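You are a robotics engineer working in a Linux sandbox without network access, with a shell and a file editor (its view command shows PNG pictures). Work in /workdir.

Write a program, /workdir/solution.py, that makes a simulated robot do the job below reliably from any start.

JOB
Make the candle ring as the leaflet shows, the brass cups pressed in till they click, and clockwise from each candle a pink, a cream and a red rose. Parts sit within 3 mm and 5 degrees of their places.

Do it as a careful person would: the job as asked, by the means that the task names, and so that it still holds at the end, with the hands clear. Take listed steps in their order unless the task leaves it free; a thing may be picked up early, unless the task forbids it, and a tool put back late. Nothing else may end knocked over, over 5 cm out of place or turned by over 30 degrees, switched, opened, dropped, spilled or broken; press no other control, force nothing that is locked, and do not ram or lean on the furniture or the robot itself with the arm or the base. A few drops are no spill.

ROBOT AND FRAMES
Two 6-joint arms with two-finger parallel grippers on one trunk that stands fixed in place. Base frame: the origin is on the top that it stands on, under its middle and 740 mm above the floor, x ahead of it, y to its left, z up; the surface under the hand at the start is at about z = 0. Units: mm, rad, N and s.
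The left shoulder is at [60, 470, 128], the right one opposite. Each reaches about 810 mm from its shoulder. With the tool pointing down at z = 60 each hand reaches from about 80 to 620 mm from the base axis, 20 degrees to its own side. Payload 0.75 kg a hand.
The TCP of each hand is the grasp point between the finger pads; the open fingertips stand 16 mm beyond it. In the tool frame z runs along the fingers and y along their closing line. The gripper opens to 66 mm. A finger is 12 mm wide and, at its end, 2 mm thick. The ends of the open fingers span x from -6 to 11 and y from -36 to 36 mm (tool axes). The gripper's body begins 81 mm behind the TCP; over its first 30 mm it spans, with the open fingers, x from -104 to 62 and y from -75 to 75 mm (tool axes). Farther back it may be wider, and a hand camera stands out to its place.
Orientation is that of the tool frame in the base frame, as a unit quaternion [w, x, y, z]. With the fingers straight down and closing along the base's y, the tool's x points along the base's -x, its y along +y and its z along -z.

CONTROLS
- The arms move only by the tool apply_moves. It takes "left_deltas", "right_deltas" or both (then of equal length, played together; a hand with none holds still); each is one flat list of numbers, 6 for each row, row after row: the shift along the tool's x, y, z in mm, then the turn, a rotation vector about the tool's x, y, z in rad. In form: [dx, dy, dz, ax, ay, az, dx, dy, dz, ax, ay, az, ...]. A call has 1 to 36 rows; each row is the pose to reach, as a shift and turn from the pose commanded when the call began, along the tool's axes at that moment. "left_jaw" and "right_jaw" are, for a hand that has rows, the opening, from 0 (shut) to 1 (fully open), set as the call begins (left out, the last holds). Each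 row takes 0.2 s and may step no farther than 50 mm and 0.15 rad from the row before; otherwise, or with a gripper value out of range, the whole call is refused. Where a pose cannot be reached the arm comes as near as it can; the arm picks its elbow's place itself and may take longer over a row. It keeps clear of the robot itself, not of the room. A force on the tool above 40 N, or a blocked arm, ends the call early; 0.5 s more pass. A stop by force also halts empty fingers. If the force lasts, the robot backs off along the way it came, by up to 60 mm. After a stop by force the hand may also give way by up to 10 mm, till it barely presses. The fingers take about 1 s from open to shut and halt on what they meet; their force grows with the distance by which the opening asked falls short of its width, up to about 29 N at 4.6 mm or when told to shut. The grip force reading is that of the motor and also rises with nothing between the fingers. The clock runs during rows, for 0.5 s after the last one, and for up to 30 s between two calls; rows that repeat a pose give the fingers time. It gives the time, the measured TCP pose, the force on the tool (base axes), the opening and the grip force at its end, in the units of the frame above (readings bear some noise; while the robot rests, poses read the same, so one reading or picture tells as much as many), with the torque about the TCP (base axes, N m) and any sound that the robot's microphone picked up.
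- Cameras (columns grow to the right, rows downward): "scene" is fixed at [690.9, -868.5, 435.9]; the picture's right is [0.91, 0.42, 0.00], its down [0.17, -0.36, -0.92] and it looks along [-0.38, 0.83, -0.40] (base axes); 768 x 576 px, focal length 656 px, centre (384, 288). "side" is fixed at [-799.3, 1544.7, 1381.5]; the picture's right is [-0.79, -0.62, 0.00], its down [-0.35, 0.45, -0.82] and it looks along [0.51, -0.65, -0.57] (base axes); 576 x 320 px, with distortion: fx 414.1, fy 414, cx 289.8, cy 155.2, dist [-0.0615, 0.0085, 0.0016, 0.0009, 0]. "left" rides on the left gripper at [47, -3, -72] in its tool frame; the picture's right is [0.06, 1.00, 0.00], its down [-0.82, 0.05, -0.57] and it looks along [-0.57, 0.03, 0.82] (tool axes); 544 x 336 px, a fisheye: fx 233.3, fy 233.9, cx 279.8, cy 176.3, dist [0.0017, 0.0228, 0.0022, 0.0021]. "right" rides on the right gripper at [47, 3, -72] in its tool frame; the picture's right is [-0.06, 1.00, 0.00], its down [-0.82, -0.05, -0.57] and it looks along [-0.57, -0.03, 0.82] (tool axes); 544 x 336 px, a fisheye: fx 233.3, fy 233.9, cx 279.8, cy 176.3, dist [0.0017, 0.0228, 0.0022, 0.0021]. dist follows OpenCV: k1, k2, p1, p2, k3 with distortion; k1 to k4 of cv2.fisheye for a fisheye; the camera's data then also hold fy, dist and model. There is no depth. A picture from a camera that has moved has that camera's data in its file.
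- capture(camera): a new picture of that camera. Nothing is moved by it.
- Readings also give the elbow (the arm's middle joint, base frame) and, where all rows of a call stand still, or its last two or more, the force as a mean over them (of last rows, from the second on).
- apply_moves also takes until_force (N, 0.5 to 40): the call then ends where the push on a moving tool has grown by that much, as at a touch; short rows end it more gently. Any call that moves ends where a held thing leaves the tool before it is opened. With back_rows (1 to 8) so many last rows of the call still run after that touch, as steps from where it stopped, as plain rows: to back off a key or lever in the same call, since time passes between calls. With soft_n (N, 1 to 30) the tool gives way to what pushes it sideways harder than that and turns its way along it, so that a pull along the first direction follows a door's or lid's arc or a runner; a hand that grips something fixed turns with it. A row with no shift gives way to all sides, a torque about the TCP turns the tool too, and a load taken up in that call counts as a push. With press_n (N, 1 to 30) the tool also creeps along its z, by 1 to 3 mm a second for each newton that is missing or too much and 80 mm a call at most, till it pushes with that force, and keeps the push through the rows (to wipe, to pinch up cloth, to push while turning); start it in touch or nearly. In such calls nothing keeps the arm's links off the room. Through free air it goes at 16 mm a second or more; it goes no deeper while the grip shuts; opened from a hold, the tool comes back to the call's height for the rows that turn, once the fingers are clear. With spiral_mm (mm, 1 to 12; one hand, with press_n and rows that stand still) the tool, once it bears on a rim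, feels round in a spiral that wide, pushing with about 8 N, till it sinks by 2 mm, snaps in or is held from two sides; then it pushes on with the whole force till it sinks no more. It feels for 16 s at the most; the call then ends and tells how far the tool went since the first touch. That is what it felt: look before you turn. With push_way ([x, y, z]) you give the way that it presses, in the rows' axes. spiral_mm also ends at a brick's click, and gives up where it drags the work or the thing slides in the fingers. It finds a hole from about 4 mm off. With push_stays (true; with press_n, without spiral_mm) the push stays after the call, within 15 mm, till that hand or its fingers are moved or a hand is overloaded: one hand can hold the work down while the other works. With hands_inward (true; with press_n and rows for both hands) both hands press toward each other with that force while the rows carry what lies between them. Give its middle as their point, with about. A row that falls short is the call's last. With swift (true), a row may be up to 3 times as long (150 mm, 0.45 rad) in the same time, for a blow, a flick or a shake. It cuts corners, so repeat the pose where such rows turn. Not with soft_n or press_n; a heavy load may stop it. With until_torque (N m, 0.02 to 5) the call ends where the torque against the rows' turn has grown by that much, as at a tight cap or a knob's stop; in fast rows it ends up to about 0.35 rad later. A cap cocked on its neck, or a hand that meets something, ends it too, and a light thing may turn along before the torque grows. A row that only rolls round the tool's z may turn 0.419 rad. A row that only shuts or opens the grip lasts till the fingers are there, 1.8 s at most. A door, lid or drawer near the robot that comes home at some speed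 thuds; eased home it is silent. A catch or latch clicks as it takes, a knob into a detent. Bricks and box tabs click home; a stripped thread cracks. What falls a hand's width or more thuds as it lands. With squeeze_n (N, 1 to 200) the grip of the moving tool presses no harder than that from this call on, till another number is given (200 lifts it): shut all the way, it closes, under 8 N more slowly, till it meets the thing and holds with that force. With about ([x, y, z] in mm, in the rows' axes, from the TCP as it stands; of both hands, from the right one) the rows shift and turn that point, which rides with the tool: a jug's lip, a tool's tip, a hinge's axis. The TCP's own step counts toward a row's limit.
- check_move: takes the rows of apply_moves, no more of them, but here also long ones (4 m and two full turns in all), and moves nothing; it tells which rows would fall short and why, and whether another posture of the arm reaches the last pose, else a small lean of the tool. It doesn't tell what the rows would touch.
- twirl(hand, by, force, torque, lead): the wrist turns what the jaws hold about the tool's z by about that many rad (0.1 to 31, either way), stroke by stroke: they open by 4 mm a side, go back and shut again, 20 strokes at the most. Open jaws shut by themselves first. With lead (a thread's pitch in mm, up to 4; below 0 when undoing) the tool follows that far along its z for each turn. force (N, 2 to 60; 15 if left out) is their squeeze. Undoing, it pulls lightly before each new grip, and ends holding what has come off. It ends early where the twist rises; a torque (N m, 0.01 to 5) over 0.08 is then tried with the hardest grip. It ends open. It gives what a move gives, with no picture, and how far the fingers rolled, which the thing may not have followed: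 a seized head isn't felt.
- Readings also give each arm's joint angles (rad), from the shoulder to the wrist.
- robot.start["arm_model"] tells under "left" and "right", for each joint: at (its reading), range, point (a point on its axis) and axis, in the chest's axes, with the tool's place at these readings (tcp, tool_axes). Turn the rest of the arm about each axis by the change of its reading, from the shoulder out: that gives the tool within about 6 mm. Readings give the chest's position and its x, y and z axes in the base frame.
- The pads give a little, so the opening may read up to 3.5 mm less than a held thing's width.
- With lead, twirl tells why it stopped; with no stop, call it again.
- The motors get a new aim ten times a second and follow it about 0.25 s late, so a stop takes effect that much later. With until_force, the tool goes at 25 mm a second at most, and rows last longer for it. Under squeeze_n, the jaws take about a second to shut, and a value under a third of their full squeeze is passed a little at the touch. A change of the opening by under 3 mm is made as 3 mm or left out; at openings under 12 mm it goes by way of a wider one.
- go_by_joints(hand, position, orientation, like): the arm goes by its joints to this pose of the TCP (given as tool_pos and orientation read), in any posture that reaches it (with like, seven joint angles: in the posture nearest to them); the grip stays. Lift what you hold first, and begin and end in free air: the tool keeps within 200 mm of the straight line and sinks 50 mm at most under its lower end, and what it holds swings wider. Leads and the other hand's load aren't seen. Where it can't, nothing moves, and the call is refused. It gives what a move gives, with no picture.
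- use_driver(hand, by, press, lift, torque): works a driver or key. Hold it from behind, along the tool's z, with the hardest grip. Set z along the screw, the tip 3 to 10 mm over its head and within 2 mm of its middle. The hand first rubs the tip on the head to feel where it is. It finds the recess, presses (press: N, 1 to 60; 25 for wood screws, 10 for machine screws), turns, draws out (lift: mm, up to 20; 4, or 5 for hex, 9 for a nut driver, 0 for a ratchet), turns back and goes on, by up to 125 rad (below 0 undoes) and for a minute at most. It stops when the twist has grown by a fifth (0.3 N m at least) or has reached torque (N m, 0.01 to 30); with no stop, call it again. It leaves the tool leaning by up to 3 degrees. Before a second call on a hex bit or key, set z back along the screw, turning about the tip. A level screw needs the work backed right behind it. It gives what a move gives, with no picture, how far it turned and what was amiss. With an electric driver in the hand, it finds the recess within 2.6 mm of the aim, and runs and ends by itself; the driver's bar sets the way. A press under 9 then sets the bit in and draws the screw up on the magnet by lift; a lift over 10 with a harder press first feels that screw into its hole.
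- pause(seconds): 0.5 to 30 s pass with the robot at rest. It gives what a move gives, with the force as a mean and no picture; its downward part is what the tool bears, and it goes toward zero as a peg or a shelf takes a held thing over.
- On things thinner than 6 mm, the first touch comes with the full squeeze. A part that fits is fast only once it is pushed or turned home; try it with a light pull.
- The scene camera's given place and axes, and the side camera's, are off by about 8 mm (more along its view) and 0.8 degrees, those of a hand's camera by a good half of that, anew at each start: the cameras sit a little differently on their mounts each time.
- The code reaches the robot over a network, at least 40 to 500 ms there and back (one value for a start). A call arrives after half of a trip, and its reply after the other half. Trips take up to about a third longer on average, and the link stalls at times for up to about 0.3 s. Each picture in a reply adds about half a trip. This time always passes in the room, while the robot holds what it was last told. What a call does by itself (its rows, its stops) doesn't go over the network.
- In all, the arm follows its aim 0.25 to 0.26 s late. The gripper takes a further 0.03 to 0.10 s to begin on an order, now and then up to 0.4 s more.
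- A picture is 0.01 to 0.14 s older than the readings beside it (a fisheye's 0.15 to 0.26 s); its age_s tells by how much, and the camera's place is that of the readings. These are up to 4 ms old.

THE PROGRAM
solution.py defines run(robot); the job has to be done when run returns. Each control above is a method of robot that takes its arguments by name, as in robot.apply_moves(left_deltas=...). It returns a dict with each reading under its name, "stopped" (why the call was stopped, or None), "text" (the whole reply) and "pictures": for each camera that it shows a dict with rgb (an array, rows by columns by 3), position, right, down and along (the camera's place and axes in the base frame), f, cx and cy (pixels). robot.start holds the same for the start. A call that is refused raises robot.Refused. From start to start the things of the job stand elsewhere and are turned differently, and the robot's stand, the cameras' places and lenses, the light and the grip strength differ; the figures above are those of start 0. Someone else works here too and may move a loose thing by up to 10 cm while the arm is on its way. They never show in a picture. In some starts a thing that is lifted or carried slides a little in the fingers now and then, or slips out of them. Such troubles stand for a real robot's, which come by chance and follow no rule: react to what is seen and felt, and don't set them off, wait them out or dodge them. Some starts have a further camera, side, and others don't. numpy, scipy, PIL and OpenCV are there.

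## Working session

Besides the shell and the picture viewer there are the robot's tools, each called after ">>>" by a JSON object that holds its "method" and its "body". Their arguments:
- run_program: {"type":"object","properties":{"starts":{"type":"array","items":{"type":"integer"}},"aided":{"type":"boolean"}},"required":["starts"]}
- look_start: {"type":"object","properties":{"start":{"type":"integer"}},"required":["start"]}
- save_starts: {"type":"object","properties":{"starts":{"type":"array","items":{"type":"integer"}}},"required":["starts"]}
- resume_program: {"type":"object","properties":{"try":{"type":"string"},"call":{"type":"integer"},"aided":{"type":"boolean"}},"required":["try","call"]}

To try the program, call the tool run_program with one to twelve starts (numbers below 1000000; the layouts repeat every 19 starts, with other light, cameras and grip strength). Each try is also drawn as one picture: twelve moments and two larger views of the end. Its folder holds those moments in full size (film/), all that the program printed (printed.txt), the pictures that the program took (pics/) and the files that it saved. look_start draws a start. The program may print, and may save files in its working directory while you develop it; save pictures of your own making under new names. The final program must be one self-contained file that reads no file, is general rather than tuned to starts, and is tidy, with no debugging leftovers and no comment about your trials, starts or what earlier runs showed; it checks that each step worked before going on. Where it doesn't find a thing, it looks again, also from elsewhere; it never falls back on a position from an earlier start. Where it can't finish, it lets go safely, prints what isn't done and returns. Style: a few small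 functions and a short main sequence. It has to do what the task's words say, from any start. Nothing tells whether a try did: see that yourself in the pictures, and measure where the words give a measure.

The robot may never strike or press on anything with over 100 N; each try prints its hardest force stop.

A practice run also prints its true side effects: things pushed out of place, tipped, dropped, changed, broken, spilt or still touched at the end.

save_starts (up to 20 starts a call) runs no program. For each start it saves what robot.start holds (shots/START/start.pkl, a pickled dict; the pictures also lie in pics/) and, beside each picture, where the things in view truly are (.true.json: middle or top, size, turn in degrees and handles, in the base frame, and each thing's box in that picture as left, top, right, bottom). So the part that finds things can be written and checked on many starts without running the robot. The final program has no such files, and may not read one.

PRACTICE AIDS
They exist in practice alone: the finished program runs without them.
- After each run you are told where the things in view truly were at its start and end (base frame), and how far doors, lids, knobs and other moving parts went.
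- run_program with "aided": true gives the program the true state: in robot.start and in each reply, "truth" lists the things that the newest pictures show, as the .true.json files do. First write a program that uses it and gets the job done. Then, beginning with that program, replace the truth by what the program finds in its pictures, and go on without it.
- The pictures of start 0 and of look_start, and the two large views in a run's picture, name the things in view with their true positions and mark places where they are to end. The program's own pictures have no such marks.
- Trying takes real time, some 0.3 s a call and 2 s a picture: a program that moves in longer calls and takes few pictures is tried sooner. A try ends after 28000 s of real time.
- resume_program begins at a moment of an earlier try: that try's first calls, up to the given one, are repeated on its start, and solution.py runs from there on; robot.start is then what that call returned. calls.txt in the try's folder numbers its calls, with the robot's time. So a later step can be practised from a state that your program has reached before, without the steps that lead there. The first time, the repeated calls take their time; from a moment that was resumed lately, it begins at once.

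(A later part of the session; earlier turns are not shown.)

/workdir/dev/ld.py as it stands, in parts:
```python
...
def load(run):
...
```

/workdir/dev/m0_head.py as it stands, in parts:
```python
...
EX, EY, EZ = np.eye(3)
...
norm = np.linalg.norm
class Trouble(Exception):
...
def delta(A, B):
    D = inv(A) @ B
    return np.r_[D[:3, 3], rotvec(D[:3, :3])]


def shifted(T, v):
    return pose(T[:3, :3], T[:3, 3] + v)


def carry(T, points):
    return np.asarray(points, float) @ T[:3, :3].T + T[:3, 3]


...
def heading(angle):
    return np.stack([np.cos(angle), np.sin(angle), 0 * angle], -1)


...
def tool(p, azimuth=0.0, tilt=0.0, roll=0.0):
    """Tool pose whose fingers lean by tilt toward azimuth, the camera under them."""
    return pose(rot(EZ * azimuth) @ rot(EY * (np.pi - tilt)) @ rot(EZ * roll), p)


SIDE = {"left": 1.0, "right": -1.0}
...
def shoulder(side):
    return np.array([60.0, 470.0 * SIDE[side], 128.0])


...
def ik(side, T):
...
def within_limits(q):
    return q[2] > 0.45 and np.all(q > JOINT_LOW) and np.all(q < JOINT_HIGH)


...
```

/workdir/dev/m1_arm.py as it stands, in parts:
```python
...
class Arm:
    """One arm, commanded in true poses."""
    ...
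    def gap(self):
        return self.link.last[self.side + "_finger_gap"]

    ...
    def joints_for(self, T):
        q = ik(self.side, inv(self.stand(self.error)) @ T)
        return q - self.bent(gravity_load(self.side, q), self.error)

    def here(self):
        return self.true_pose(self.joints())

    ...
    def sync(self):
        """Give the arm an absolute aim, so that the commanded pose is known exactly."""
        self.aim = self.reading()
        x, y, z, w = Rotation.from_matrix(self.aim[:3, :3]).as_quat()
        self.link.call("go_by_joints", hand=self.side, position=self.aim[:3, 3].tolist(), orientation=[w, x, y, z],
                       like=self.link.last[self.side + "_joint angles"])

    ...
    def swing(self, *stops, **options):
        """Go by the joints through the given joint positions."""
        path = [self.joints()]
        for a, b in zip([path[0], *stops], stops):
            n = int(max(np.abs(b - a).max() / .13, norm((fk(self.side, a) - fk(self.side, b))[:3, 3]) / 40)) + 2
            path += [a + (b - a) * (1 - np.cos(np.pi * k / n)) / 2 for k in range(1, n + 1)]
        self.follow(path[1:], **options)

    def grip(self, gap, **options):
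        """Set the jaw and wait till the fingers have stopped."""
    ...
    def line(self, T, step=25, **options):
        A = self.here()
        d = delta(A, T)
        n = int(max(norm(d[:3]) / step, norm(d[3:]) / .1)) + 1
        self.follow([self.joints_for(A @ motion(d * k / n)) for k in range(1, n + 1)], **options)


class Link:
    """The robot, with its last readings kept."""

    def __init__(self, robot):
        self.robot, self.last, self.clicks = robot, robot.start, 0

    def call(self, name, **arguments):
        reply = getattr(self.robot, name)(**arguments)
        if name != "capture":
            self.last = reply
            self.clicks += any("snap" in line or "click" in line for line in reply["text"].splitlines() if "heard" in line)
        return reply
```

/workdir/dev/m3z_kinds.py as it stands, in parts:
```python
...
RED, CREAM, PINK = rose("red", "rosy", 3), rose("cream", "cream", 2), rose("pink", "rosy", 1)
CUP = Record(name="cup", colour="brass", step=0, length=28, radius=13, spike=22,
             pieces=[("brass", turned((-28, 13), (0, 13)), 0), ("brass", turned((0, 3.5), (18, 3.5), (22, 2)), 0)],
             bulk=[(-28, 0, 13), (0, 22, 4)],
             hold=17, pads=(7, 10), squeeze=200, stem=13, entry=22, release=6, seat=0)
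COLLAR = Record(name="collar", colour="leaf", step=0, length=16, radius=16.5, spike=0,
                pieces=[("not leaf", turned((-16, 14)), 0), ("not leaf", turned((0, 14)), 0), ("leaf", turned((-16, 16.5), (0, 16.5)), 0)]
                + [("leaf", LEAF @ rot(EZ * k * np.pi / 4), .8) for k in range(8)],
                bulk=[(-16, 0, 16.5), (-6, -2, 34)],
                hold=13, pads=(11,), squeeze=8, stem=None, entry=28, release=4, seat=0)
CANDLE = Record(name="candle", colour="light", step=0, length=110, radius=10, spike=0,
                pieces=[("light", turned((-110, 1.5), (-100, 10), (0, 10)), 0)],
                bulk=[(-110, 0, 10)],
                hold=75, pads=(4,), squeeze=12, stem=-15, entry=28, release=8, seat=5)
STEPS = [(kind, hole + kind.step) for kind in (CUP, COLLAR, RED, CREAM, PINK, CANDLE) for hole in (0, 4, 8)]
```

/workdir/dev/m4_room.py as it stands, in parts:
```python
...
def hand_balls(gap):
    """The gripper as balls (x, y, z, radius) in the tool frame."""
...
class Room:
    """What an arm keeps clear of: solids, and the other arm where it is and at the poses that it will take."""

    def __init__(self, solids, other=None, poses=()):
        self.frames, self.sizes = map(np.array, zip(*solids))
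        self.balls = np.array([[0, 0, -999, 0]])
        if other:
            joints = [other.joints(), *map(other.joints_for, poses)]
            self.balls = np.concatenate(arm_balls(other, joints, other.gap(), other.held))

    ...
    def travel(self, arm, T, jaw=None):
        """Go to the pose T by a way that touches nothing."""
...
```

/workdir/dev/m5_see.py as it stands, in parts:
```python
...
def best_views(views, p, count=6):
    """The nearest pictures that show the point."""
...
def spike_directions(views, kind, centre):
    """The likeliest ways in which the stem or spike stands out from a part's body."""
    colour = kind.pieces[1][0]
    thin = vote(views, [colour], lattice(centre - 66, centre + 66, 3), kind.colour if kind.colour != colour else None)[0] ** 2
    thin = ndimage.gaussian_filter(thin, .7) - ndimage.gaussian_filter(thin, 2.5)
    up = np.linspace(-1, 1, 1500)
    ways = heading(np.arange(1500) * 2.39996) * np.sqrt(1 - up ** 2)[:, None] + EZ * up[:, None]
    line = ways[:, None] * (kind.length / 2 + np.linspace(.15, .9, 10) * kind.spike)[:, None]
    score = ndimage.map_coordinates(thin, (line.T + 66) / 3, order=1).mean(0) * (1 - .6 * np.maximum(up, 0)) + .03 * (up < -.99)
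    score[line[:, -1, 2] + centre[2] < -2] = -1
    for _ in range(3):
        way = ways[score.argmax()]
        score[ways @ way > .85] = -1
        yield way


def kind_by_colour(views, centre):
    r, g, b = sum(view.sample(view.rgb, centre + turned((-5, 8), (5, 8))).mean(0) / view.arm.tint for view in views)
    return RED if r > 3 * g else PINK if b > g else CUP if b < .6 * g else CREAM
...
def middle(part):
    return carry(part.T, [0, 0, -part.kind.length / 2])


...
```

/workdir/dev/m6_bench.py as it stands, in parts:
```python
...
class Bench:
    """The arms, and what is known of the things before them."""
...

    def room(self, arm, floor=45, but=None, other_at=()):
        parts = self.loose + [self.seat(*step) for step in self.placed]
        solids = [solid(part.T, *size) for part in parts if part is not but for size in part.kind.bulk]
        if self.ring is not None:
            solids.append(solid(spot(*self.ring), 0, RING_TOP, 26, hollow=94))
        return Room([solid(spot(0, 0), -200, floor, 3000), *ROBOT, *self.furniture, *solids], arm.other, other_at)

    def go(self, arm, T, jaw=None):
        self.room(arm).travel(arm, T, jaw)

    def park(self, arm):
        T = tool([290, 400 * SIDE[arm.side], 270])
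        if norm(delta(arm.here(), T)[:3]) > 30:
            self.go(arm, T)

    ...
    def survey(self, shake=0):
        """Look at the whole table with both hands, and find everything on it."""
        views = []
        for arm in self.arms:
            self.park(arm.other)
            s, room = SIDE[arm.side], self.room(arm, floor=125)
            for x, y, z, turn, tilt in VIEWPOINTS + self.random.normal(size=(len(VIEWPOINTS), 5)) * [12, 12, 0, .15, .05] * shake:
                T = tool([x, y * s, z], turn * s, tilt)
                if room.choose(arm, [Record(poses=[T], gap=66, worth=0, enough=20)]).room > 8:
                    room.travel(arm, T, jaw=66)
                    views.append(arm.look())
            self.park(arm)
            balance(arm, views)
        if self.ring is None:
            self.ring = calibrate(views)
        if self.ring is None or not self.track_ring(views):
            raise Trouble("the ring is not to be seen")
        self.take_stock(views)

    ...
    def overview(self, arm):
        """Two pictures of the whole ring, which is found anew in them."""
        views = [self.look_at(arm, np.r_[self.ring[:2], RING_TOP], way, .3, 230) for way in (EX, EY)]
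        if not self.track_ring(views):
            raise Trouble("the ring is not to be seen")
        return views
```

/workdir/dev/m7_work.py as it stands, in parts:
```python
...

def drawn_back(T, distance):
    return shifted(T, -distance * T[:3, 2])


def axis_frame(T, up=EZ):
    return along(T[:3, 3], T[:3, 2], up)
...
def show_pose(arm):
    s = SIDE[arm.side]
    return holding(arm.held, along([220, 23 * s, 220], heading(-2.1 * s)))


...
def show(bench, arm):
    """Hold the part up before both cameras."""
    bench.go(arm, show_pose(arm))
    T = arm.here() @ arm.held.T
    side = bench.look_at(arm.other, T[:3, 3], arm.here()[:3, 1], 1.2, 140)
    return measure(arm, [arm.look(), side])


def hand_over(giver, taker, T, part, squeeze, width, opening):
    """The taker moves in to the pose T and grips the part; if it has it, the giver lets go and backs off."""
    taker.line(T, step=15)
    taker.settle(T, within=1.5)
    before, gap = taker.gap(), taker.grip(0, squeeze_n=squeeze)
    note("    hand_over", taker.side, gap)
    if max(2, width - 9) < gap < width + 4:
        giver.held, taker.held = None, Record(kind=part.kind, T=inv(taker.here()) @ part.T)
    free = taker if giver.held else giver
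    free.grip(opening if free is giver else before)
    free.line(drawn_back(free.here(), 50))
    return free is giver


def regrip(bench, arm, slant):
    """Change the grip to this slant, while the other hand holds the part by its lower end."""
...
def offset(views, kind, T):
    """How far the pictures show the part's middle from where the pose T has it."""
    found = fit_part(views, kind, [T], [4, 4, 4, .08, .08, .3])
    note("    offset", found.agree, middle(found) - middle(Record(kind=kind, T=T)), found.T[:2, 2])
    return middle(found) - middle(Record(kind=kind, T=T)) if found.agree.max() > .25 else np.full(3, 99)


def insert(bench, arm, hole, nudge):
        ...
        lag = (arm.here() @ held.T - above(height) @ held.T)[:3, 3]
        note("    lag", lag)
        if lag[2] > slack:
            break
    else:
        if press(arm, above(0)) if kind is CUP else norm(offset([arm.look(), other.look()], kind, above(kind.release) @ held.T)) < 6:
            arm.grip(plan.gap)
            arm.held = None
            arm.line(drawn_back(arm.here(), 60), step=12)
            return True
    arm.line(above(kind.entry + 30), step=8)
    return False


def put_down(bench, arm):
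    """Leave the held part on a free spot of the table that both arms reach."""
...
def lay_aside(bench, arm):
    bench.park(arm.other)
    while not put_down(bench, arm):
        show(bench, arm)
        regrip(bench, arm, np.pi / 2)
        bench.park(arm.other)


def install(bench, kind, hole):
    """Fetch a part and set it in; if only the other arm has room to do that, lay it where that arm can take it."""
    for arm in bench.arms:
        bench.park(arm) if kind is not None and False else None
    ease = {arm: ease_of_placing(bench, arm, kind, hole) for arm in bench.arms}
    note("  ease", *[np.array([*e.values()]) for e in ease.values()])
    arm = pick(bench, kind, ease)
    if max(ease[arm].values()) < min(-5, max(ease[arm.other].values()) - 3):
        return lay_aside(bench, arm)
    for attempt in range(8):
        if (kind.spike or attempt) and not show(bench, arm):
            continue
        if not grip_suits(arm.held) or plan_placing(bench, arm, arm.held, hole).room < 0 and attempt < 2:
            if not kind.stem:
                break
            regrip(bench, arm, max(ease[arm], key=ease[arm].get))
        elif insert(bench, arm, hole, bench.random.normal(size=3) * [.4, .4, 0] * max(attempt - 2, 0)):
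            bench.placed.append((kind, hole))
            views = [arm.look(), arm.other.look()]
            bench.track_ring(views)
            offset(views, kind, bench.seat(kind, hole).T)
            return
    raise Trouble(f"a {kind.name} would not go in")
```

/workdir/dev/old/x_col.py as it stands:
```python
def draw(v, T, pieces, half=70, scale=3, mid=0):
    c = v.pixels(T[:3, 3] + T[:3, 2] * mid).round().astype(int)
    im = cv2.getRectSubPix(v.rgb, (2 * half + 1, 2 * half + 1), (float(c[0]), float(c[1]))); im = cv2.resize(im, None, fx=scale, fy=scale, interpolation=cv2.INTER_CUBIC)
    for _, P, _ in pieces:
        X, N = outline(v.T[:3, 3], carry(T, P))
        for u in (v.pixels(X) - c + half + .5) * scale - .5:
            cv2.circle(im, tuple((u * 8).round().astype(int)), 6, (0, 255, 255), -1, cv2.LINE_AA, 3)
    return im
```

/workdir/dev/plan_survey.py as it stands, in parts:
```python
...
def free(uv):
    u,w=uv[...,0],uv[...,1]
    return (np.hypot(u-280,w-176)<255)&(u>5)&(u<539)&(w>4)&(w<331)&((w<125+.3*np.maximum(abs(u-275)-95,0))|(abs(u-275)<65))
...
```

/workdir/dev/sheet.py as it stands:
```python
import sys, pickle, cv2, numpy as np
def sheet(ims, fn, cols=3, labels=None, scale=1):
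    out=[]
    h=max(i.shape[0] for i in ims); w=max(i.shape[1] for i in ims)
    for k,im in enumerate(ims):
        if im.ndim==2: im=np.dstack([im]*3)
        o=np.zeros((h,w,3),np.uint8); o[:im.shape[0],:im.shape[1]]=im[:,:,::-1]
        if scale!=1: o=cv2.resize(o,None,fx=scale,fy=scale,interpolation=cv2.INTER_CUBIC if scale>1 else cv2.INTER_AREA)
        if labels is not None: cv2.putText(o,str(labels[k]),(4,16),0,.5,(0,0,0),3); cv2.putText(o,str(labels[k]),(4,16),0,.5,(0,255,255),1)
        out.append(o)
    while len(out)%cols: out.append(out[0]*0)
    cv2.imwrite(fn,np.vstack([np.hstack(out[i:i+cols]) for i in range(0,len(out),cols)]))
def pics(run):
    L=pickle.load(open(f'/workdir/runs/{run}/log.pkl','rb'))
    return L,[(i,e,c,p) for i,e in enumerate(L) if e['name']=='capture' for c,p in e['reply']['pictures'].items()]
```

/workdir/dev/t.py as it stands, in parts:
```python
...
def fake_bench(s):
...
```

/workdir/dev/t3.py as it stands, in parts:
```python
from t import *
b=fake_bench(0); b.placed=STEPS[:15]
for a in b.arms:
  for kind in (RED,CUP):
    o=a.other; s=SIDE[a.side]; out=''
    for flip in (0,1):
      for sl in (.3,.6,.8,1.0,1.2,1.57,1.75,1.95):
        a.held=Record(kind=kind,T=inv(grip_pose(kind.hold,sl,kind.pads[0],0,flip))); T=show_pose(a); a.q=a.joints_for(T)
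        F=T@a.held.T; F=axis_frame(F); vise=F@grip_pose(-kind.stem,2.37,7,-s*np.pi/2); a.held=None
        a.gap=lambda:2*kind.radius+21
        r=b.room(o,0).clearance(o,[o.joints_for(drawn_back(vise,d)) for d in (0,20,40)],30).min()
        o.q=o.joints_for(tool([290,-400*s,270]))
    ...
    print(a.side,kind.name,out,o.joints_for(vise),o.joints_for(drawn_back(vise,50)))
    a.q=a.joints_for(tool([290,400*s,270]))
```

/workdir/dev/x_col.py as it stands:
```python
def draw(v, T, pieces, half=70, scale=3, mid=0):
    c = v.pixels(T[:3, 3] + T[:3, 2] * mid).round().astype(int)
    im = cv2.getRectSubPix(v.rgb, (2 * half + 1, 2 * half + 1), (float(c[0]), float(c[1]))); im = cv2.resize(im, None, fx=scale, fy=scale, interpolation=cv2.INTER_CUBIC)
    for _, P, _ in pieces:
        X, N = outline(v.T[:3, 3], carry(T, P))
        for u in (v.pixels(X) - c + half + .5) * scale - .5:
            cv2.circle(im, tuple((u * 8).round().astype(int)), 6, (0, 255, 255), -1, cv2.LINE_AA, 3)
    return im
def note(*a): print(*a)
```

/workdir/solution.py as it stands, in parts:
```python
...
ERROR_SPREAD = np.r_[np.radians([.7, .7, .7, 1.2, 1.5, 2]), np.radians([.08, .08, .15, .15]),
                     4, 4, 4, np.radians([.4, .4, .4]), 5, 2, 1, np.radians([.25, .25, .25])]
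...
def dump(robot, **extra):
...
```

```bash
cd /workdir/dev
python - <<'E'
def sub(f,a,b,n=1):
    s=open(f).read(); assert a in s,(f,a); open(f,'w').write(s.replace(a,b,n))
sub('m6_bench.py','but=None, other_at=()):','but=None, other_at=None):')
sub('m6_bench.py','*solids], arm.other, other_at)','*solids], arm.other, other_at)')
sub('m6_bench.py','self.room(arm).travel(arm, T, jaw)','self.room(arm, other_at=()).travel(arm, T, jaw)')
sub('m6_bench.py','self.room(arm, floor=125)','self.room(arm, 125, other_at=())')
sub('m4_room.py','other=None, poses=()):','other=None, poses=None):')
sub('m4_room.py','        if other:\n','        if poses is not None:\n')
sub('m4_room.py','and the other arm where it is and at the poses that it will take.','and with poses the other arm too, where it is and at those poses.')
sub('m7_work.py','''    for arm in bench.arms:
        bench.park(arm) if kind is not None and False else None
''','')
sub('m7_work.py','[220, 23 * s, 220]','[220, 23 * s, 205]')
sub('m7_work.py','''def drawn_back(T, distance):
    return shifted(T, -distance * T[:3, 2])


''','')
sub('m0_head.py','''def carry(''','''def drawn_back(T, distance):
    return shifted(T, -distance * T[:3, 2])


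def carry(''')
sub('m7_work.py','free.line(drawn_back(free.here(), 50))','free.back_off(50)')
sub('m7_work.py','arm.line(drawn_back(arm.here(), 60), step=12)','arm.back_off(60)')
sub('m7_work.py','''    while not put_down(bench, arm):
        show(bench, arm)
        regrip(bench, arm, np.pi / 2)
        bench.park(arm.other)
''','''    for _ in range(3):
        if put_down(bench, arm):
            return
        if arm.held.kind.stem and show(bench, arm):
            regrip(bench, arm, np.pi / 2)
            bench.park(arm.other)
    raise Trouble(f"there is no place for a {arm.held.kind.name}")
''')
sub('m1_arm.py','''

class Link:''','''
    def back_off(self, distance):
        """Draw the hand back along its fingers, as far as the joints allow."""
        for far in range(distance, 0, -8):
            if within_limits(self.joints_for(T := drawn_back(self.here(), far))):
                return self.line(T, step=15)


class Link:''')
sub('m3z_kinds.py','squeeze=200, stem=13','squeeze=200, stem=14')
E
cat > m8_main.py <<'E'


def clear_hands(bench):
    """After a mishap: draw the empty hand away, and leave on the table what the other one holds."""
    for arm in sorted(bench.arms, key=lambda arm: bool(arm.held)):
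        if arm.held and arm.gap() > 2:
            arm.line(shifted(arm.here(), EZ * np.clip(150 - arm.here()[2, 3], 0, 60)))
            lay_aside(bench, arm)
        else:
            arm.held = None
            arm.grip(min(arm.gap() + 14, 66))
            arm.back_off(50)
        bench.park(arm)


def check_ring(bench):
    """Look at the finished ring, and strike off what does not sit in its place."""
    views = []
    for arm in bench.arms:
        bench.park(arm.other)
        views += bench.overview(arm)
    bench.park(arm)
    for kind, hole in list(bench.placed):
        seat = bench.seat(kind, hole)
        note(kind.name, hole)
        offset(best_views(views, middle(seat), 4), kind, seat.T)


def run(robot):
    bench = Bench(robot)
    for arm in bench.arms:
        arm.sync()
    for attempt in range(4):
        try:
            if attempt:
                clear_hands(bench)
            bench.survey(shake=attempt > 0)
            while todo := [step for step in STEPS if step not in bench.placed]:
                install(bench, *todo[0])
            check_ring(bench)
            return
        except Trouble as trouble:
            print("Trouble:", trouble)
E
cat > x_log.py <<'E'


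import pickle, time as _t, copy, traceback
LOG, SNAPS, TAG, BENCH = [], {}, [None], []
def note(*a): print(len(LOG), *a)
_call = Link.call
def _logged(self, name, **kw):
    r = _call(self, name, **kw)
    LOG.append(dict(name=name, args=kw, reply=dict(r), tag=TAG[0]))
    if r.get('stopped'): note('STOP', TAG[0], r['stopped'])
    s = [l for l in r['text'].split('\n') if 'sound' in l or 'heard' in l or 'out of reach' in l]
    if s: note('SOUND', str(s)[:200])
    return r
Link.call = _logged
_look = Arm.look
def _logged_look(self):
    v = _look(self)
    LOG[-1]['gap'] = v.gap; LOG[-1]['held'] = self.held and (self.held.kind.name, self.held.T.copy())
    return v
Arm.look = _logged_look
_init = Bench.__init__
def _logged_init(self, robot):
    _init(self, robot); BENCH.append(self)
Bench.__init__ = _logged_init
KINDS = {k.name: k for k in (CUP, COLLAR, CANDLE, RED, CREAM, PINK)}
def state(b):
    return copy.deepcopy(dict(ring=b.ring, furniture=b.furniture, loose=[(p.kind.name, p.T, p.score) for p in b.loose], placed=[(k.name, h) for k, h in b.placed],
                arms={a.side: {k: v for k, v in vars(a).items() if k not in ('link', 'other', 'held', 'fingers')} for a in b.arms}))
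_install = install
def install(bench, kind, hole):
    TAG[0] = '%s %d' % (kind.name, hole); SNAPS[len(LOG)] = state(bench)
    note('==', TAG[0], 't=%.0f' % bench.arms[0].link.last['time'], bench.ring)
    _install(bench, kind, hole)
_run = run
def run(robot):
    try:
        _run(robot)
    except Exception:
        traceback.print_exc(file=__import__('sys').stdout)
    finally:
        b = BENCH[0]; note('end t=%.0f' % b.arms[0].link.last['time'], len(b.placed), b.ring)
        pickle.dump(dict(log=LOG, start=dict(robot.start), snaps=SNAPS, end=state(b), arms={a.side: {k: v for k, v in vars(a).items() if k not in ('link', 'other', 'held')} for a in b.arms}), open('log.pkl', 'wb'))
np.set_printoptions(precision=2, suppress=True, linewidth=200)
E
cat > mk.sh <<'E'
cd /workdir/dev; cat m0_head.py m1_arm.py m2_ring.py m3_fit.py m3z_kinds.py m4_room.py m5_see.py m6_bench.py m7_work.py m8_main.py x_log.py $1 > ../solution.py; python -m pyflakes ../solution.py 2>/dev/null; python -c "compile(open('../solution.py').read(),'s','exec')"
E
sh mk.sh; python t3.py | cut -c1-260
```

```text
left red rose  0.30:/40/35 0.60:/40/76 0.80:/40/86 1.00:/40/84 1.20:/40/81 1.57:/40/71 1.75:/40/66 1.95:x/40/60 -0.30:/40/82 -0.60:/40/85 -0.80:/40/85 -1.00:/40/84 -1.20:/40/80 -1.57:/40/70 -1.75:/40/65 -1.95:x/40/60 [ 0.94  0.2   2.12  2.1   1.08 -0.9 ] [ 0.8
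left cup  0.30:/35/37 0.60:/35/78 0.80:/35/85 1.00:/35/84 1.20:/35/80 1.57:/35/70 1.75:/35/65 1.95:x/35/59 -0.30:/35/82 -0.60:/35/85 -0.80:/35/85 -1.00:/35/84 -1.20:/35/80 -1.57:/35/70 -1.75:/35/64 -1.95:x/35/59 [ 0.95  0.22  2.08  2.1   1.07 -0.89] [ 0.82  0.
right red rose  0.30:/44/49 0.60:/44/86 0.80:/44/86 1.00:/44/85 1.20:/44/81 1.57:/44/71 1.75:/44/66 1.95:x/44/60 -0.30:/44/83 -0.60:/44/86 -0.80:/44/86 -1.00:/44/84 -1.20:/44/81 -1.57:/44/71 -1.75:/44/65 -1.95:x/44/60 [ 0.92  0.2   2.12  2.1   1.12 -0.92] [ 0.
right cup  0.30:/39/49 0.60:/39/86 0.80:/39/86 1.00:/39/84 1.20:/39/81 1.57:/39/71 1.75:/39/65 1.95:x/39/59 -0.30:/39/83 -0.60:/39/86 -0.80:/39/86 -1.00:/39/84 -1.20:/39/80 -1.57:/39/70 -1.75:/39/64 -1.95:x/39/59 [ 0.92  0.23  2.08  2.09  1.11 -0.91] [ 0.8   0
```

>>> {"method": "run_program", "body": {"starts": [0]}}

```text
start 0: the program ran to its end; ended at 1020 s after 447 calls; force stops 0; side effects: none; picture: runs/016_start0/film.png
truly, at the start (base frame, mm): moss ring middle [355.0, -5.0, 18.0], turned -90.0 degrees; leaf collar middle [138.0, -146.0, 8.0], turned -147.0 degrees; candle middle [405.0, -202.0, 61.0], turned -93.0 degrees; leaf collar middle [180.0, -266.0, 8.0], turned 177.0 degrees; candle middle [401.0, -270.0, 61.0], turned -93.0 degrees; leaf collar middle [368.0, -453.0, 8.0], turned 136.0 degrees; candle middle [397.0, -338.0, 61.0], turned -93.0 degrees; rose head middle [151.0, 22.0, 22.0], turned -173.0 degrees; rose head middle [382.0, 452.0, 21.0], turned 74.0 degrees; rose head middle [430.0, 193.0, 47.0], turned -39.0 degrees; rose head middle [103.0, 130.0, 22.0], turned -104.0 degrees; rose head middle [352.0, 474.0, 21.0], turned -66.0 degrees; rose head middle [337.0, 338.0, 47.0], turned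 -95.0 degrees; rose head middle [449.0, 353.0, 22.0], turned 35.0 degrees; rose head middle [334.0, 192.0, 47.0], turned 47.0 degrees; rose head middle [131.0, 273.0, 22.0], turned 78.0 degrees
truly, at the end (base frame, mm): moss ring middle [356.0, -4.0, 18.0], turned -90.0 degrees; leaf collar middle [138.0, -146.0, 8.0], turned -147.0 degrees; candle middle [405.0, -202.0, 61.0], turned -93.0 degrees; leaf collar middle [180.0, -266.0, 8.0], turned 177.0 degrees; candle middle [401.0, -270.0, 61.0], turned -93.0 degrees; leaf collar middle [368.0, -453.0, 8.0], turned 136.0 degrees; candle middle [397.0, -338.0, 61.0], turned -93.0 degrees; rose head middle [151.0, 22.0, 22.0], turned -173.0 degrees; rose head middle [382.0, 452.0, 21.0], turned 74.0 degrees; rose head middle [430.0, 193.0, 47.0], turned -39.0 degrees; rose head middle [103.0, 130.0, 22.0], turned -104.0 degrees; rose head middle [352.0, 474.0, 21.0], turned -66.0 degrees; rose head middle [337.0, 338.0, 47.0], turned -95.0 degrees; rose head middle [449.0, 353.0, 22.0], turned 35.0 degrees; rose head middle [334.0, 192.0, 47.0], turned 47.0 degrees; rose head middle [131.0, 273.0, 22.0], turned 78.0 degrees
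 right arm stopped: out of reach
342    ring 2 [ 7  8  9 11  7  8  1  2  3  4  5  6  7  8] [ 0.09 -0.03 -0.03] miss [0.06 0.04 0.05 0.34 0.25 0.36 0.36 0.27 0.39 0.43 0.4  0.07 0.16 0.14]
342 plate white 0.73899186
342 plate wood 0.4833515
342 plate white 0.47190693
342 loose red rose [152.  42.  24.] 1.50; pink rose [153. 269.  22.] 1.49; pink rose [421. 176.  48.] 1.42; red rose [ 84. 135.  17.] 1.42; red rose [463. 336.  20.] 1.41; collar [ 370. -453.    9.] 1.35; collar [ 141. -146.    9.] 1.32; cup [554. -49.  13.] 1.30; collar [ 182. -267.    9.] 1.28; cup [ 181. -354.   14.] 1.26; cream rose [375. 481.  27.] 1.21; pink rose [341. 338.  65.] 1.12; cream rose [406. 446.  21.] 1.02; candle [ 406. -203.   61.] 0.98; cream rose [336. 192.  65.] 0.94; candle [ 398. -338.   61.] 0.90; candle [ 403. -271.   61.] 0.80;
342 == cup 4 t=760 [358.33  -4.99   0.  ]
342   ease [-3.  -1.5  0.  -2. ] [-3.  -1.5  0.  -2. ]
346   pick right [ 180.95 -354.49   13.74] room 9.0 gap 44 agree [0.81 0.79] change [-0.09  0.54 -0.27  0.   -0.02 -0.01]
349 SOUND ["right hand out of reach, approached as far as the arm can: row 1 (row 1: the arm would meet the robot's body; short by 4.0 mm and 0.0 rad)"]
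Trouble: the right arm stopped: out of reach
438    ring 2 [ 7  8  9 10  6  7  8  9  1  2  3  4  5  6] [-0.01 -0.04  0.01] miss [0.23 0.12 0.36 1.15 0.62 0.41 0.51 0.28 0.42 0.66 0.4  0.34 0.64 0.39]
438 plate white 0.73051554
438 plate wood 0.5141771
438 plate white 0.47450086
438 loose red rose [152.  43.  23.] 1.52; pink rose [153. 269.  22.] 1.52; pink rose [421. 177.  48.] 1.46; red rose [ 84. 135.  16.] 1.43; red rose [463. 337.  21.] 1.41; collar [ 369. -453.    9.] 1.36; collar [ 141. -146.    8.] 1.35; cup [554. -49.  13.] 1.28; collar [ 182. -267.    9.] 1.27; cup [ 181. -355.   13.] 1.26; cream rose [375. 482.  28.] 1.23; pink rose [341. 338.  65.] 1.14; cream rose [406. 447.  19.] 1.01; candle [ 406. -203.   61.] 0.95; candle [ 398. -338.   61.] 0.91; candle [ 402. -271.   61.] 0.91; cream rose [335. 192.  66.] 0.88;
438 == cup 4 t=974 [358.31  -5.03   0.  ]
438   ease [-3.  -1.5  0.  -2. ] [-3.  -1.5  0.  -2. ]
443   pick right [ 180.84 -354.69   13.4 ] room 9.0 gap 44 agree [0.85 0.74] change [-0.79  0.3  -0.25 -0.01 -0.04 -0.01]
446 SOUND ["right hand out of reach, approached as far as the arm can: row 2 (row 2: the arm would meet the robot's body; short by 12.0 mm and 0.0 rad)"]
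Trouble: the right arm stopped: out of reach
447 end t=1020 1 [358.31  -5.03   0.  ]
```

```bash
cd /workdir; grep -v "plate\|loose" runs/016_start0/printed.txt | cut -c1-230 | head -60
```

```text
85 calibration 20 0.156616829251402
85    ring 2 [ 7  8  9 10 11  6  7  8  9  1  2  3  4  5] [ 0.01 -0.01 -0.  ] miss [0.3  0.33 0.11 0.54 0.31 0.17 0.15 0.16 0.26 0.84 0.37 0.31 0.05 0.18]
85 == cup 0 t=171 [357.42  -5.63  -0.  ]
85   ease [-3.  -1.5  0.  -2. ] [-3.  -1.5  0.  -2. ]
90   pick right [ 541.17 -137.38   13.05] room 8.1 gap 44 agree [0.84 0.78] change [ 0.62  0.03 -0.54  0.01 -0.01 -0.  ]
93     at [ 0.94 -0.97 -1.88 -0.    0.   -0.  ] room 8.3 gap 44
95     gap 25.9
101     measure [0.72 0.65] change [0.01 0.57 0.05 0.   0.   0.  ] held [17.57  0.64 12.38] 1.39
107     hand_over left 6.9
111     regrip [0.36] [ 1.19 -0.27 -0.29 -0.01 -0.01  0.  ]
114     hand_over right 25.9
120     measure [0.57 0.68] change [-0.5  -0.24 -0.21  0.01  0.02  0.  ] held [11.99  0.42 20.49] 0.60
122    ring 2 [ 0  1  2  3  4  5  6 10 11] [-0.16  0.19 -0.05] miss [0.33 0.06 0.44 0.07 0.1  0.18 0.16 0.35 0.23]
125    ring 2 [ 0  8  9 10 11  0  1  2  3  4  5  6 10 11] [-0.01  0.18 -0.01] miss [0.11 0.54 0.37 0.36 0.38 0.22 0.35 0.4  0.2  0.06 0.22 0.25 0.22 0.36]
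125     measure [0.58 0.6 ] change [-0.16  0.13  0.31 -0.02 -0.    0.02] held [12.04  0.55 20.84] 0.62
131    settle [-1.   -0.03 -0.35  0.08  0.36  0.4 ]
133     lag [0.48 0.14 2.46]
134     lag [1.1  1.93 7.67]
135     press 8 [-1.31  0.36 -5.67  0.   -0.01 -0.  ] [3.2, 4.5, 14.4] 0
136 SOUND ['heard: snap']
136     press 13 [-0.19  0.25  0.33  0.   -0.   -0.  ] [5.4, 7.3, 17.2] 1
137     press 18 [-0.05  0.31  0.73 -0.   -0.    0.  ] [7.3, 7.0, 22.0] 1
142    ring 2 [ 0  1 10 11  0  1  2  3  4  5  6 10 11] [1.04 0.51 0.49] miss [0.21 0.55 0.5  0.33 1.37 0.37 0.34 0.27 0.28 0.12 0.08 0.47 0.34]
142     offset [0.46 0.45] [-0.81 -0.14 -0.03] [0.01 0.03]
142 == cup 4 t=316 [358.29  -4.76   0.  ]
142   ease [-3.  -1.5  0.  -2. ] [-3.  -1.5  0.  -2. ]
149   pick right [ 180.85 -354.67   13.67] room 8.0 gap 44 agree [0.85 0.74] change [-1.21  0.49 -0.56 -0.   -0.02 -0.  ]
153 SOUND ["right hand out of reach, approached as far as the arm can: row 2 (row 2: the arm would meet the robot's body; short by 4.0 mm and 0.0 rad)"]
Trouble: the right arm stopped: out of reach
243    ring 2 [ 7  8  9 10 11  7  8  9  1  2  3  4  5  6] [-0.05 -0.2   0.15] miss [0.38 0.22 0.27 0.89 1.01 0.58 0.47 0.19 0.24 0.36 0.48 0.4  0.43 0.22]
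243 == cup 4 t=533 [358.24  -4.96   0.  ]
243   ease [-3.  -1.5  0.  -2. ] [-3.  -1.5  0.  -2. ]
248   pick right [ 180.7  -354.75   13.25] room 9.0 gap 44 agree [0.8  0.75] change [-0.95  0.21 -0.23 -0.01 -0.03 -0.01]
252 SOUND ["right hand out of reach, approached as far as the arm can: row 3 (row 3: the arm would meet the robot's body; short by 6.0 mm and 0.0 rad)"]
Trouble: the right arm stopped: out of reach
342    ring 2 [ 7  8  9 11  7  8  1  2  3  4  5  6  7  8] [ 0.09 -0.03 -0.03] miss [0.06 0.04 0.05 0.34 0.25 0.36 0.36 0.27 0.39 0.43 0.4  0.07 0.16 0.14]
342 == cup 4 t=760 [358.33  -4.99   0.  ]
342   ease [-3.  -1.5  0.  -2. ] [-3.  -1.5  0.  -2. ]
346   pick right [ 180.95 -354.49   13.74] room 9.0 gap 44 agree [0.81 0.79] change [-0.09  0.54 -0.27  0.   -0.02 -0.01]
349 SOUND ["right hand out of reach, approached as far as the arm can: row 1 (row 1: the arm would meet the robot's body; short by 4.0 mm and 0.0 rad)"]
Trouble: the right arm stopped: out of reach
438    ring 2 [ 7  8  9 10  6  7  8  9  1  2  3  4  5  6] [-0.01 -0.04  0.01] miss [0.23 0.12 0.36 1.15 0.62 0.41 0.51 0.28 0.42 0.66 0.4  0.34 0.64 0.39]
438 == cup 4 t=974 [358.31  -5.03   0.  ]
438   ease [-3.  -1.5  0.  -2. ] [-3.  -1.5  0.  -2. ]
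443   pick right [ 180.84 -354.69   13.4 ] room 9.0 gap 44 agree [0.85 0.74] change [-0.79  0.3  -0.25 -0.01 -0.04 -0.01]
446 SOUND ["right hand out of reach, approached as far as the arm can: row 2 (row 2: the arm would meet the robot's body; short by 12.0 mm and 0.0 rad)"]
Trouble: the right arm stopped: out of reach
447 end t=1020 1 [358.31  -5.03   0.  ]
```

```bash
cd /workdir/dev
cat > p1.py <<'E'
def run(robot):
    link = Link(robot); out = []
    for side in ('right',):
        arm = Arm.__new__(Arm); arm.link = link; arm.side = side; arm.error = np.zeros(len(ERROR_SPREAD)); arm.sync()
        arm.swing(ik(side, tool([260, 330 * SIDE[side], 200])))
        rng = np.random.default_rng(0)
        for n in range(700):
            r, az = rng.uniform(130, 230), -SIDE[side] * rng.uniform(-.6, 1.9)
            p = shoulder(side) * [1, 1, 0] + r * heading(np.array(az)) + EZ * rng.uniform(12, 26)
            lean, tilt = rng.uniform(-np.pi, np.pi), rng.uniform(0, .8)
            T = tool(p, lean, tilt, az - lean + rng.uniform(-2.6, 2.6))
            if not (within_limits(ik(side, T)) and within_limits(ik(side, drawn_back(T, 65)))): continue
            path = [tool(shoulder(side) * [1, 1, 0] + 240 * heading(np.array(az)) + EZ * 150, az), drawn_back(T, 65), T]
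            t = robot.check_move(**{side + '_deltas': np.concatenate([delta(arm.aim, X) for X in path]).tolist()})['text']
            out.append((side, T, t))
            if n < 12: print(round(r), t[:400])
    pickle.dump(out, open('probe.pkl', 'wb'))
E
sh mk.sh p1.py
```

```text
(no output)
```

>>> {"method": "run_program", "body": {"starts": [0]}}

```text
start 0: the program ran to its end; ended at 212 s after 612 calls; force stops 0; side effects: none; picture: runs/017_start0/film.png
truly, at the start (base frame, mm): moss ring middle [355.0, -5.0, 18.0], turned -90.0 degrees; leaf collar middle [138.0, -146.0, 8.0], turned -147.0 degrees; candle middle [405.0, -202.0, 61.0], turned -93.0 degrees; leaf collar middle [180.0, -266.0, 8.0], turned 177.0 degrees; candle middle [401.0, -270.0, 61.0], turned -93.0 degrees; leaf collar middle [368.0, -453.0, 8.0], turned 136.0 degrees; candle middle [397.0, -338.0, 61.0], turned -93.0 degrees; rose head middle [151.0, 22.0, 22.0], turned -173.0 degrees; rose head middle [382.0, 452.0, 21.0], turned 74.0 degrees; rose head middle [430.0, 193.0, 47.0], turned -39.0 degrees; rose head middle [103.0, 130.0, 22.0], turned -104.0 degrees; rose head middle [352.0, 474.0, 21.0], turned -66.0 degrees; rose head middle [337.0, 338.0, 47.0], turned -95.0 degrees; rose head middle [449.0, 353.0, 22.0], turned 35.0 degrees; rose head middle [334.0, 192.0, 47.0], turned 47.0 degrees; rose head middle [131.0, 273.0, 22.0], turned 78.0 degrees
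truly, at the end (base frame, mm): moss ring middle [355.0, -5.0, 18.0], turned -90.0 degrees; leaf collar middle [138.0, -146.0, 8.0], turned -147.0 degrees; candle middle [405.0, -202.0, 61.0], turned -93.0 degrees; leaf collar middle [180.0, -266.0, 8.0], turned 177.0 degrees; candle middle [401.0, -270.0, 61.0], turned -93.0 degrees; leaf collar middle [368.0, -453.0, 8.0], turned 136.0 degrees; candle middle [397.0, -338.0, 61.0], turned -93.0 degrees; rose head middle [151.0, 22.0, 22.0], turned -173.0 degrees; rose head middle [382.0, 452.0, 21.0], turned 74.0 degrees; rose head middle [430.0, 193.0, 47.0], turned -39.0 degrees; rose head middle [103.0, 130.0, 22.0], turned -104.0 degrees; rose head middle [352.0, 474.0, 21.0], turned -66.0 degrees; rose head middle [337.0, 338.0, 47.0], turned -95.0 degrees; rose head middle [449.0, 353.0, 22.0], turned 35.0 degrees; rose head middle [334.0, 192.0, 47.0], turned 47.0 degrees; rose head middle [131.0, 273.0, 22.0], turned 78.0 degrees
194 every row is in reach
191 every row is in reach
216 every row is in reach
160 every row is in reach
192 every row is in reach
199 right hand would fall short: row 3 (row 3: the arm would meet the robot's body; short by 11.0 mm and 0.0 rad; no clear posture reaches the last pose from here; it does with the tool turned by [-0.244, -0.052, -0.052] rad about the base axes)
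179 right hand would fall short: row 2, 3 (row 2: joint 6 at its end (1 is at the shoulder); short by 30.0 mm and 1.466 rad; another posture of the arm reaches the last pose)
189 every row is in reach
138 right hand would fall short: row 2, 3 (row 2: joint 6 at its end (1 is at the shoulder); short by 28.0 mm and 1.117 rad; another posture of the arm reaches the last pose)
164 every row is in reach
170 right hand would fall short: row 3 (row 3: the arm would meet the robot's body; short by 19.0 mm and 0.0 rad; no clear posture reaches the last pose from here; it does with the tool turned by [-0.052, 0.262, 0.017] rad about the base axes)
150 right hand would fall short: row 2, 3 (row 2: joint 6 at its end (1 is at the shoulder); short by 24.0 mm and 0.995 rad; no clear posture reaches the last pose from here; it does with the tool turned by [-0.209, -0.105, 0.122] rad about the base axes)
```

```bash
cd /workdir/dev; cat > t4.py <<'E'
from ld import *
import re
O=pickle.load(open('/workdir/runs/017_start0/probe.pkl','rb'))
R=[]
for side,T,t in O:
    if 'every row' in t: short=0
    elif "body" in t and 'row 3 (row 3' in t: short=float(re.search(r'short by ([\d.]+)',t).group(1))
    else: continue
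    R.append((T,short))
print(len(O),len(R),sum(s>0 for T,s in R))
sh=shoulder('right')
B=hand_balls(66)
def feats(T):
    P=carry(T,B[:,:3]); r=norm(P[:,:2]-sh[:2],axis=1)
    return P,r
import matplotlib
E
python -c "import matplotlib" 2>&1; cat plot.py | head -30
cat > t4.py <<'E'
from ld import *
import re
O=pickle.load(open('/workdir/runs/017_start0/probe.pkl','rb'))
R=[]
for side,T,t in O:
    if 'every row' in t: short=0
    elif "body" in t and 'row 3 (row 3' in t: short=float(re.search(r'short by ([\d.]+)',t).group(1))
    else: continue
    R.append((T,short))
print(len(O),len(R),sum(s>0 for T,s in R))
sh=shoulder('right')
rows=[]
for T,s in R:
    X=drawn_back(T,s); q=ik('right',X); d=X[:3,3]-sh; az=np.arctan2(d[1],d[0]); u=heading(np.array(az))
    rows.append([s,norm(d[:2]),X[2,3],az,X[:3,2]@u,X[:3,2]@np.cross(EZ,u),X[:3,0]@u,X[:3,1]@u,*q[1:5]])
rows=np.array(rows); bad=rows[rows[:,0]>0]; bad=bad[np.argsort(-bad[:,1])]
print('short r z az  lean_out lean_side x_out y_out q2 q3 q4 q5'); print(bad[::3])
E
python t4.py
```

```text
Traceback (most recent call last):
  File "<string>", line 1, in <module>
    import matplotlib
ModuleNotFoundError: No module named 'matplotlib'
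import numpy as np, cv2
def plots(series, fn, w=520, h=260, cols=3):
    """series: list of (title, [(x,y),...])"""
    ims=[]
    C=[(200,0,0),(0,0,220),(0,150,0),(0,140,255),(160,0,160),(0,0,0),(150,150,0)]
    for title, ss in series:
        im=np.full((h,w,3),255,np.uint8)
        X=np.concatenate([np.asarray(s[0],float) for s in ss]); Y=np.concatenate([np.asarray(s[1],float) for s in ss])
        x0,x1,y0,y1=X.min(),X.max()+1e-9,Y.min(),Y.max()+1e-9
        for k,s in enumerate(ss):
            P=np.c_[60+(np.asarray(s[0])-x0)/(x1-x0)*(w-70),h-25-(np.asarray(s[1])-y0)/(y1-y0)*(h-50)].astype(np.int32)
            if len(s)<3: cv2.polylines(im,[P],False,C[k%7],1,cv2.LINE_AA)
            for p in P: cv2.circle(im,tuple(int(v) for v in p),2,C[k%7],-1)
        for f in np.linspace(0,1,5):
            yy=int(h-25-f*(h-50)); cv2.putText(im,'%.4g'%(y0+f*(y1-y0)),(2,yy+4),0,.38,(0,0,0)); cv2.line(im,(55,yy),(60,yy),(0,0,0))
            cv2.putText(im,'%.4g'%(x0+f*(x1-x0)),(int(45+f*(w-80)),h-8),0,.38,(0,0,0))
        cv2.putText(im,title,(70,15),0,.5,(0,0,0)); ims.append(im)
    while len(ims)%cols: ims.append(np.full((h,w,3),255,np.uint8))
    cv2.imwrite(fn,np.vstack([np.hstack(ims[i:i+cols]) for i in range(0,len(ims),cols)]))
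610 437 108
short r z az  lean_out lean_side x_out y_out q2 q3 q4 q5
[[ 11.   196.53  23.93   0.35   0.21   0.35   0.98  -0.06  -0.28   2.71   0.62   0.77]
 [  8.   194.51  20.17   0.93   0.15  -0.21  -0.45   0.88  -0.31   2.7   -0.39   0.69]
 [ 34.   187.66  45.69   1.33   0.28  -0.17   0.11   0.95  -0.54   2.76  -0.36   0.72]
 [ 40.   183.54  50.27   0.69   0.14   0.27   0.49   0.86  -0.43   2.67   0.39   0.9 ]
 [ 34.   179.51  47.39   0.58   0.04   0.34  -0.48  -0.88  -0.33   2.62   0.4    0.99]
 [ 29.   174.58  44.1    0.23   0.01   0.01   0.56   0.83  -0.41   2.63   0.01   0.91]
 [ 49.   173.93  52.46   0.01   0.17  -0.68   0.97  -0.15  -0.15   2.64  -0.7    1.21]
 [ 53.   172.55  70.89   1.66   0.22  -0.08   0.66   0.72  -0.67   2.71  -0.13   0.89]
 [ 45.   169.24  59.01  -0.24  -0.05  -0.     0.42  -0.91  -0.42   2.59  -0.     1.03]
 [ 55.   166.94  69.16   0.64   0.    -0.18   0.32   0.95  -0.48   2.6   -0.2    1.07]
 [ 47.   166.56  53.35   1.49   0.06   0.49  -0.47  -0.88  -0.32   2.64   0.52   1.11]
 [ 43.   165.8   58.58   0.57  -0.13  -0.09   0.28  -0.95  -0.37   2.56  -0.09   1.09]
 [ 23.   165.05  45.81   1.02  -0.07   0.01  -0.45  -0.89  -0.39   2.62   0.01   0.98]
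 [ 36.   162.43  53.24   1.41   0.04   0.24  -0.13  -0.99  -0.46   2.66   0.3    1.  ]
 [ 25.   161.41  36.89   1.73  -0.16   0.1    0.7    0.69  -0.29   2.59   0.1    1.02]
 [ 13.   160.97  28.61   1.53   0.16  -0.23  -0.98  -0.1   -0.48   2.78  -0.38   0.8 ]
 [ 28.   159.71  48.47   0.25  -0.28  -0.43   0.26   0.92  -0.12   2.49  -0.32   1.25]
 [ 55.   158.8   67.11   0.25  -0.25  -0.56  -0.24  -0.94  -0.12   2.46  -0.39   1.37]
 [ 64.   158.19  87.21  -0.46  -0.1   -0.03  -0.28   0.95  -0.5    2.53  -0.03   1.2 ]
 [ 58.   157.08  70.47   1.32   0.13   0.07  -0.39   0.91  -0.66   2.69   0.1    0.99]
 [ 65.   156.31  63.03  -0.64   0.36   0.6   -0.81  -0.46  -0.37   2.78   0.75   1.22]
 [ 18.   155.37  35.94  -0.42  -0.59   0.29  -0.35   0.73   0.1    2.36   0.17   1.38]
 [ 65.   154.78  83.22  -0.12   0.     0.03   0.35  -0.94  -0.59   2.6    0.03   1.13]
 [ 48.   153.95  56.46   0.25  -0.45   0.52  -0.11   0.89   0.02   2.4    0.31   1.43]
 [ 30.   153.2   44.53  -0.64  -0.31   0.36  -0.57   0.76  -0.15   2.51   0.26   1.22]
 [ 34.   152.81  52.17  -0.15  -0.43  -0.14  -0.1   -0.9   -0.13   2.44  -0.09   1.29]
 [ 58.   152.11  74.08   0.1   -0.08   0.22  -0.69   0.72  -0.48   2.59   0.21   1.17]
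 [ 14.   151.16  33.58   0.48   0.08   0.14  -0.98  -0.16  -0.52   2.76   0.2    0.85]
 [ 10.   149.41  22.84   1.07  -0.64   0.02   0.02  -0.77   0.13   2.37   0.01   1.33]
 [  7.   147.55  24.42  -0.05  -0.32   0.38  -0.75   0.59  -0.08   2.54   0.28   1.15]
 [ 60.   146.76  66.34   0.96   0.29  -0.62  -0.91   0.3   -0.38   2.75  -0.67   1.27]
 [ 41.   146.31  53.78   0.35   0.03   0.06   0.89  -0.46  -0.58   2.71   0.08   0.99]
 [  4.   145.28  27.56   0.1   -0.61   0.32  -0.12  -0.78   0.14   2.38   0.17   1.37]
 [ 65.   142.27  78.48   1.24   0.03   0.48   0.44   0.9   -0.46   2.63   0.44   1.28]
 [ 16.   139.28  34.21   1.33   0.01   0.01  -0.99   0.14  -0.53   2.76   0.01   0.9 ]
 [ 47.   134.79  67.93   0.97   0.14   0.3    0.85   0.52  -0.67   2.74   0.37   1.13]]
```

```bash
cd /workdir/dev; cat >> t4.py <<'E'
B=hand_balls(66)
good=np.array([T for T,s in R if s==0]); edge=np.array([drawn_back(T,s) for T,s in R if 0<s<63]); refused=np.array([T for T,s in R if s>0])
def pts(Ts,P): return np.einsum('nij,kj->nki',Ts[:,:3,:3],P)+Ts[:,None,:3,3]-sh
def dist(Ts,x):
    a,zr,rr,xd,zd,rd,xf,rf,H=x
    P=pts(Ts,np.array([[2,a,zr],[2,-a,zr],[xd,0,zd],[xf,0,-82]]))
    d=np.hypot(np.hypot(P[...,0],P[...,1]),np.maximum(P[...,2]-H,0))-[rr,rr,rd,rf]
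    return d.min(1)
x0=np.array([70,-84,100,-100,-112,90,52,90,10.])
f=lambda x:np.r_[dist(edge,x),3*np.minimum(dist(good,x),0),3*np.maximum(dist(refused,x),0),(x-x0)*.05]
r=least_squares(f,x0,loss='soft_l1'); print(r.x); print(np.sort(dist(edge,r.x))); print(np.sort(dist(good,r.x))[:20]); print(np.sort(dist(refused,r.x))[-20:])
for H in (130,150,170,200,250):
    def d(Ts):
        P=pts(Ts,B[:,:3]); a=np.hypot(P[...,0],P[...,1])-70; u=P[...,2]+128-H
        return (np.where((a>0)&(u>0),np.hypot(a,u),np.maximum(a,u))-B[:,3]).min(1)
    print(H,np.percentile(d(edge),[0,10,50,90,100]),np.percentile(d(good),[0,2,10]),np.sort(d(refused))[-6:])
E
python t4.py | tail -14
```

```text
 [ 16.   139.28  34.21   1.33   0.01   0.01  -0.99   0.14  -0.53   2.76   0.01   0.9 ]
 [ 47.   134.79  67.93   0.97   0.14   0.3    0.85   0.52  -0.67   2.74   0.37   1.13]]
[  37.87  -42.17  146.58  -19.35 -168.45  205.25   98.01   82.94  -91.53]
[-10.88  -9.99  -8.74  -7.39  -7.28  -6.91  -6.06  -5.99  -5.89  -5.07  -5.04  -4.96  -4.95  -4.79  -4.75  -4.18  -3.72  -3.7   -3.21  -2.84  -2.2   -2.16  -1.67  -1.34
  -1.26  -1.15  -0.91  -0.72  -0.71  -0.68  -0.58  -0.55  -0.25  -0.12   0.01   0.19   0.26   0.49   0.52   0.89   1.14   1.22   1.44   1.67   1.76   2.35   2.45   2.61
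   2.73   2.8    2.91   3.01   3.03   3.05   3.21   3.25   3.57   3.71   3.97   4.14   4.18   4.38   4.6    4.71   4.74   4.76   5.28   5.53   5.89   5.93   6.05   6.08
   6.2    6.69   6.82   6.95   6.97   7.08   7.2    7.3    7.52   7.72   8.56   9.05   9.1    9.77   9.95  10.67  11.17  12.94  13.64  14.26  15.14  15.71  20.5 ]
[-12.96  -9.05  -8.9   -8.78  -8.71  -6.25  -5.27  -4.33  -3.2   -3.07  -2.83  -2.69  -1.92  -1.43  -1.    -0.55  -0.47  -0.4   -0.37  -0.1 ]
[-2.68 -2.64 -1.88 -1.67 -1.56 -1.22 -0.71 -0.29  0.    0.06  0.72  0.76  0.91  0.98  1.    1.76  2.04  2.08  4.28  9.49]
130 [-26.11 -14.48  26.87  40.9   48.71] [-25.58  -6.12  24.33] [37.25 37.68 37.84 38.37 40.16 42.14]
150 [-37.01 -20.16  24.37  40.9   48.71] [-34.02  -6.79  24.33] [36.5  37.25 37.68 37.84 38.37 40.16]
170 [-41.48 -27.72  24.14  40.9   48.71] [-34.02  -6.79  23.62] [36.5  37.25 37.68 37.84 38.37 40.16]
200 [-42.24 -27.91  23.    40.9   48.71] [-34.02  -6.79  22.96] [36.5  37.25 37.68 37.84 38.37 40.16]
250 [-42.24 -27.91  21.88  40.9   48.71] [-34.02  -6.79  22.62] [36.5  37.25 37.68 37.84 38.37 40.16]
```

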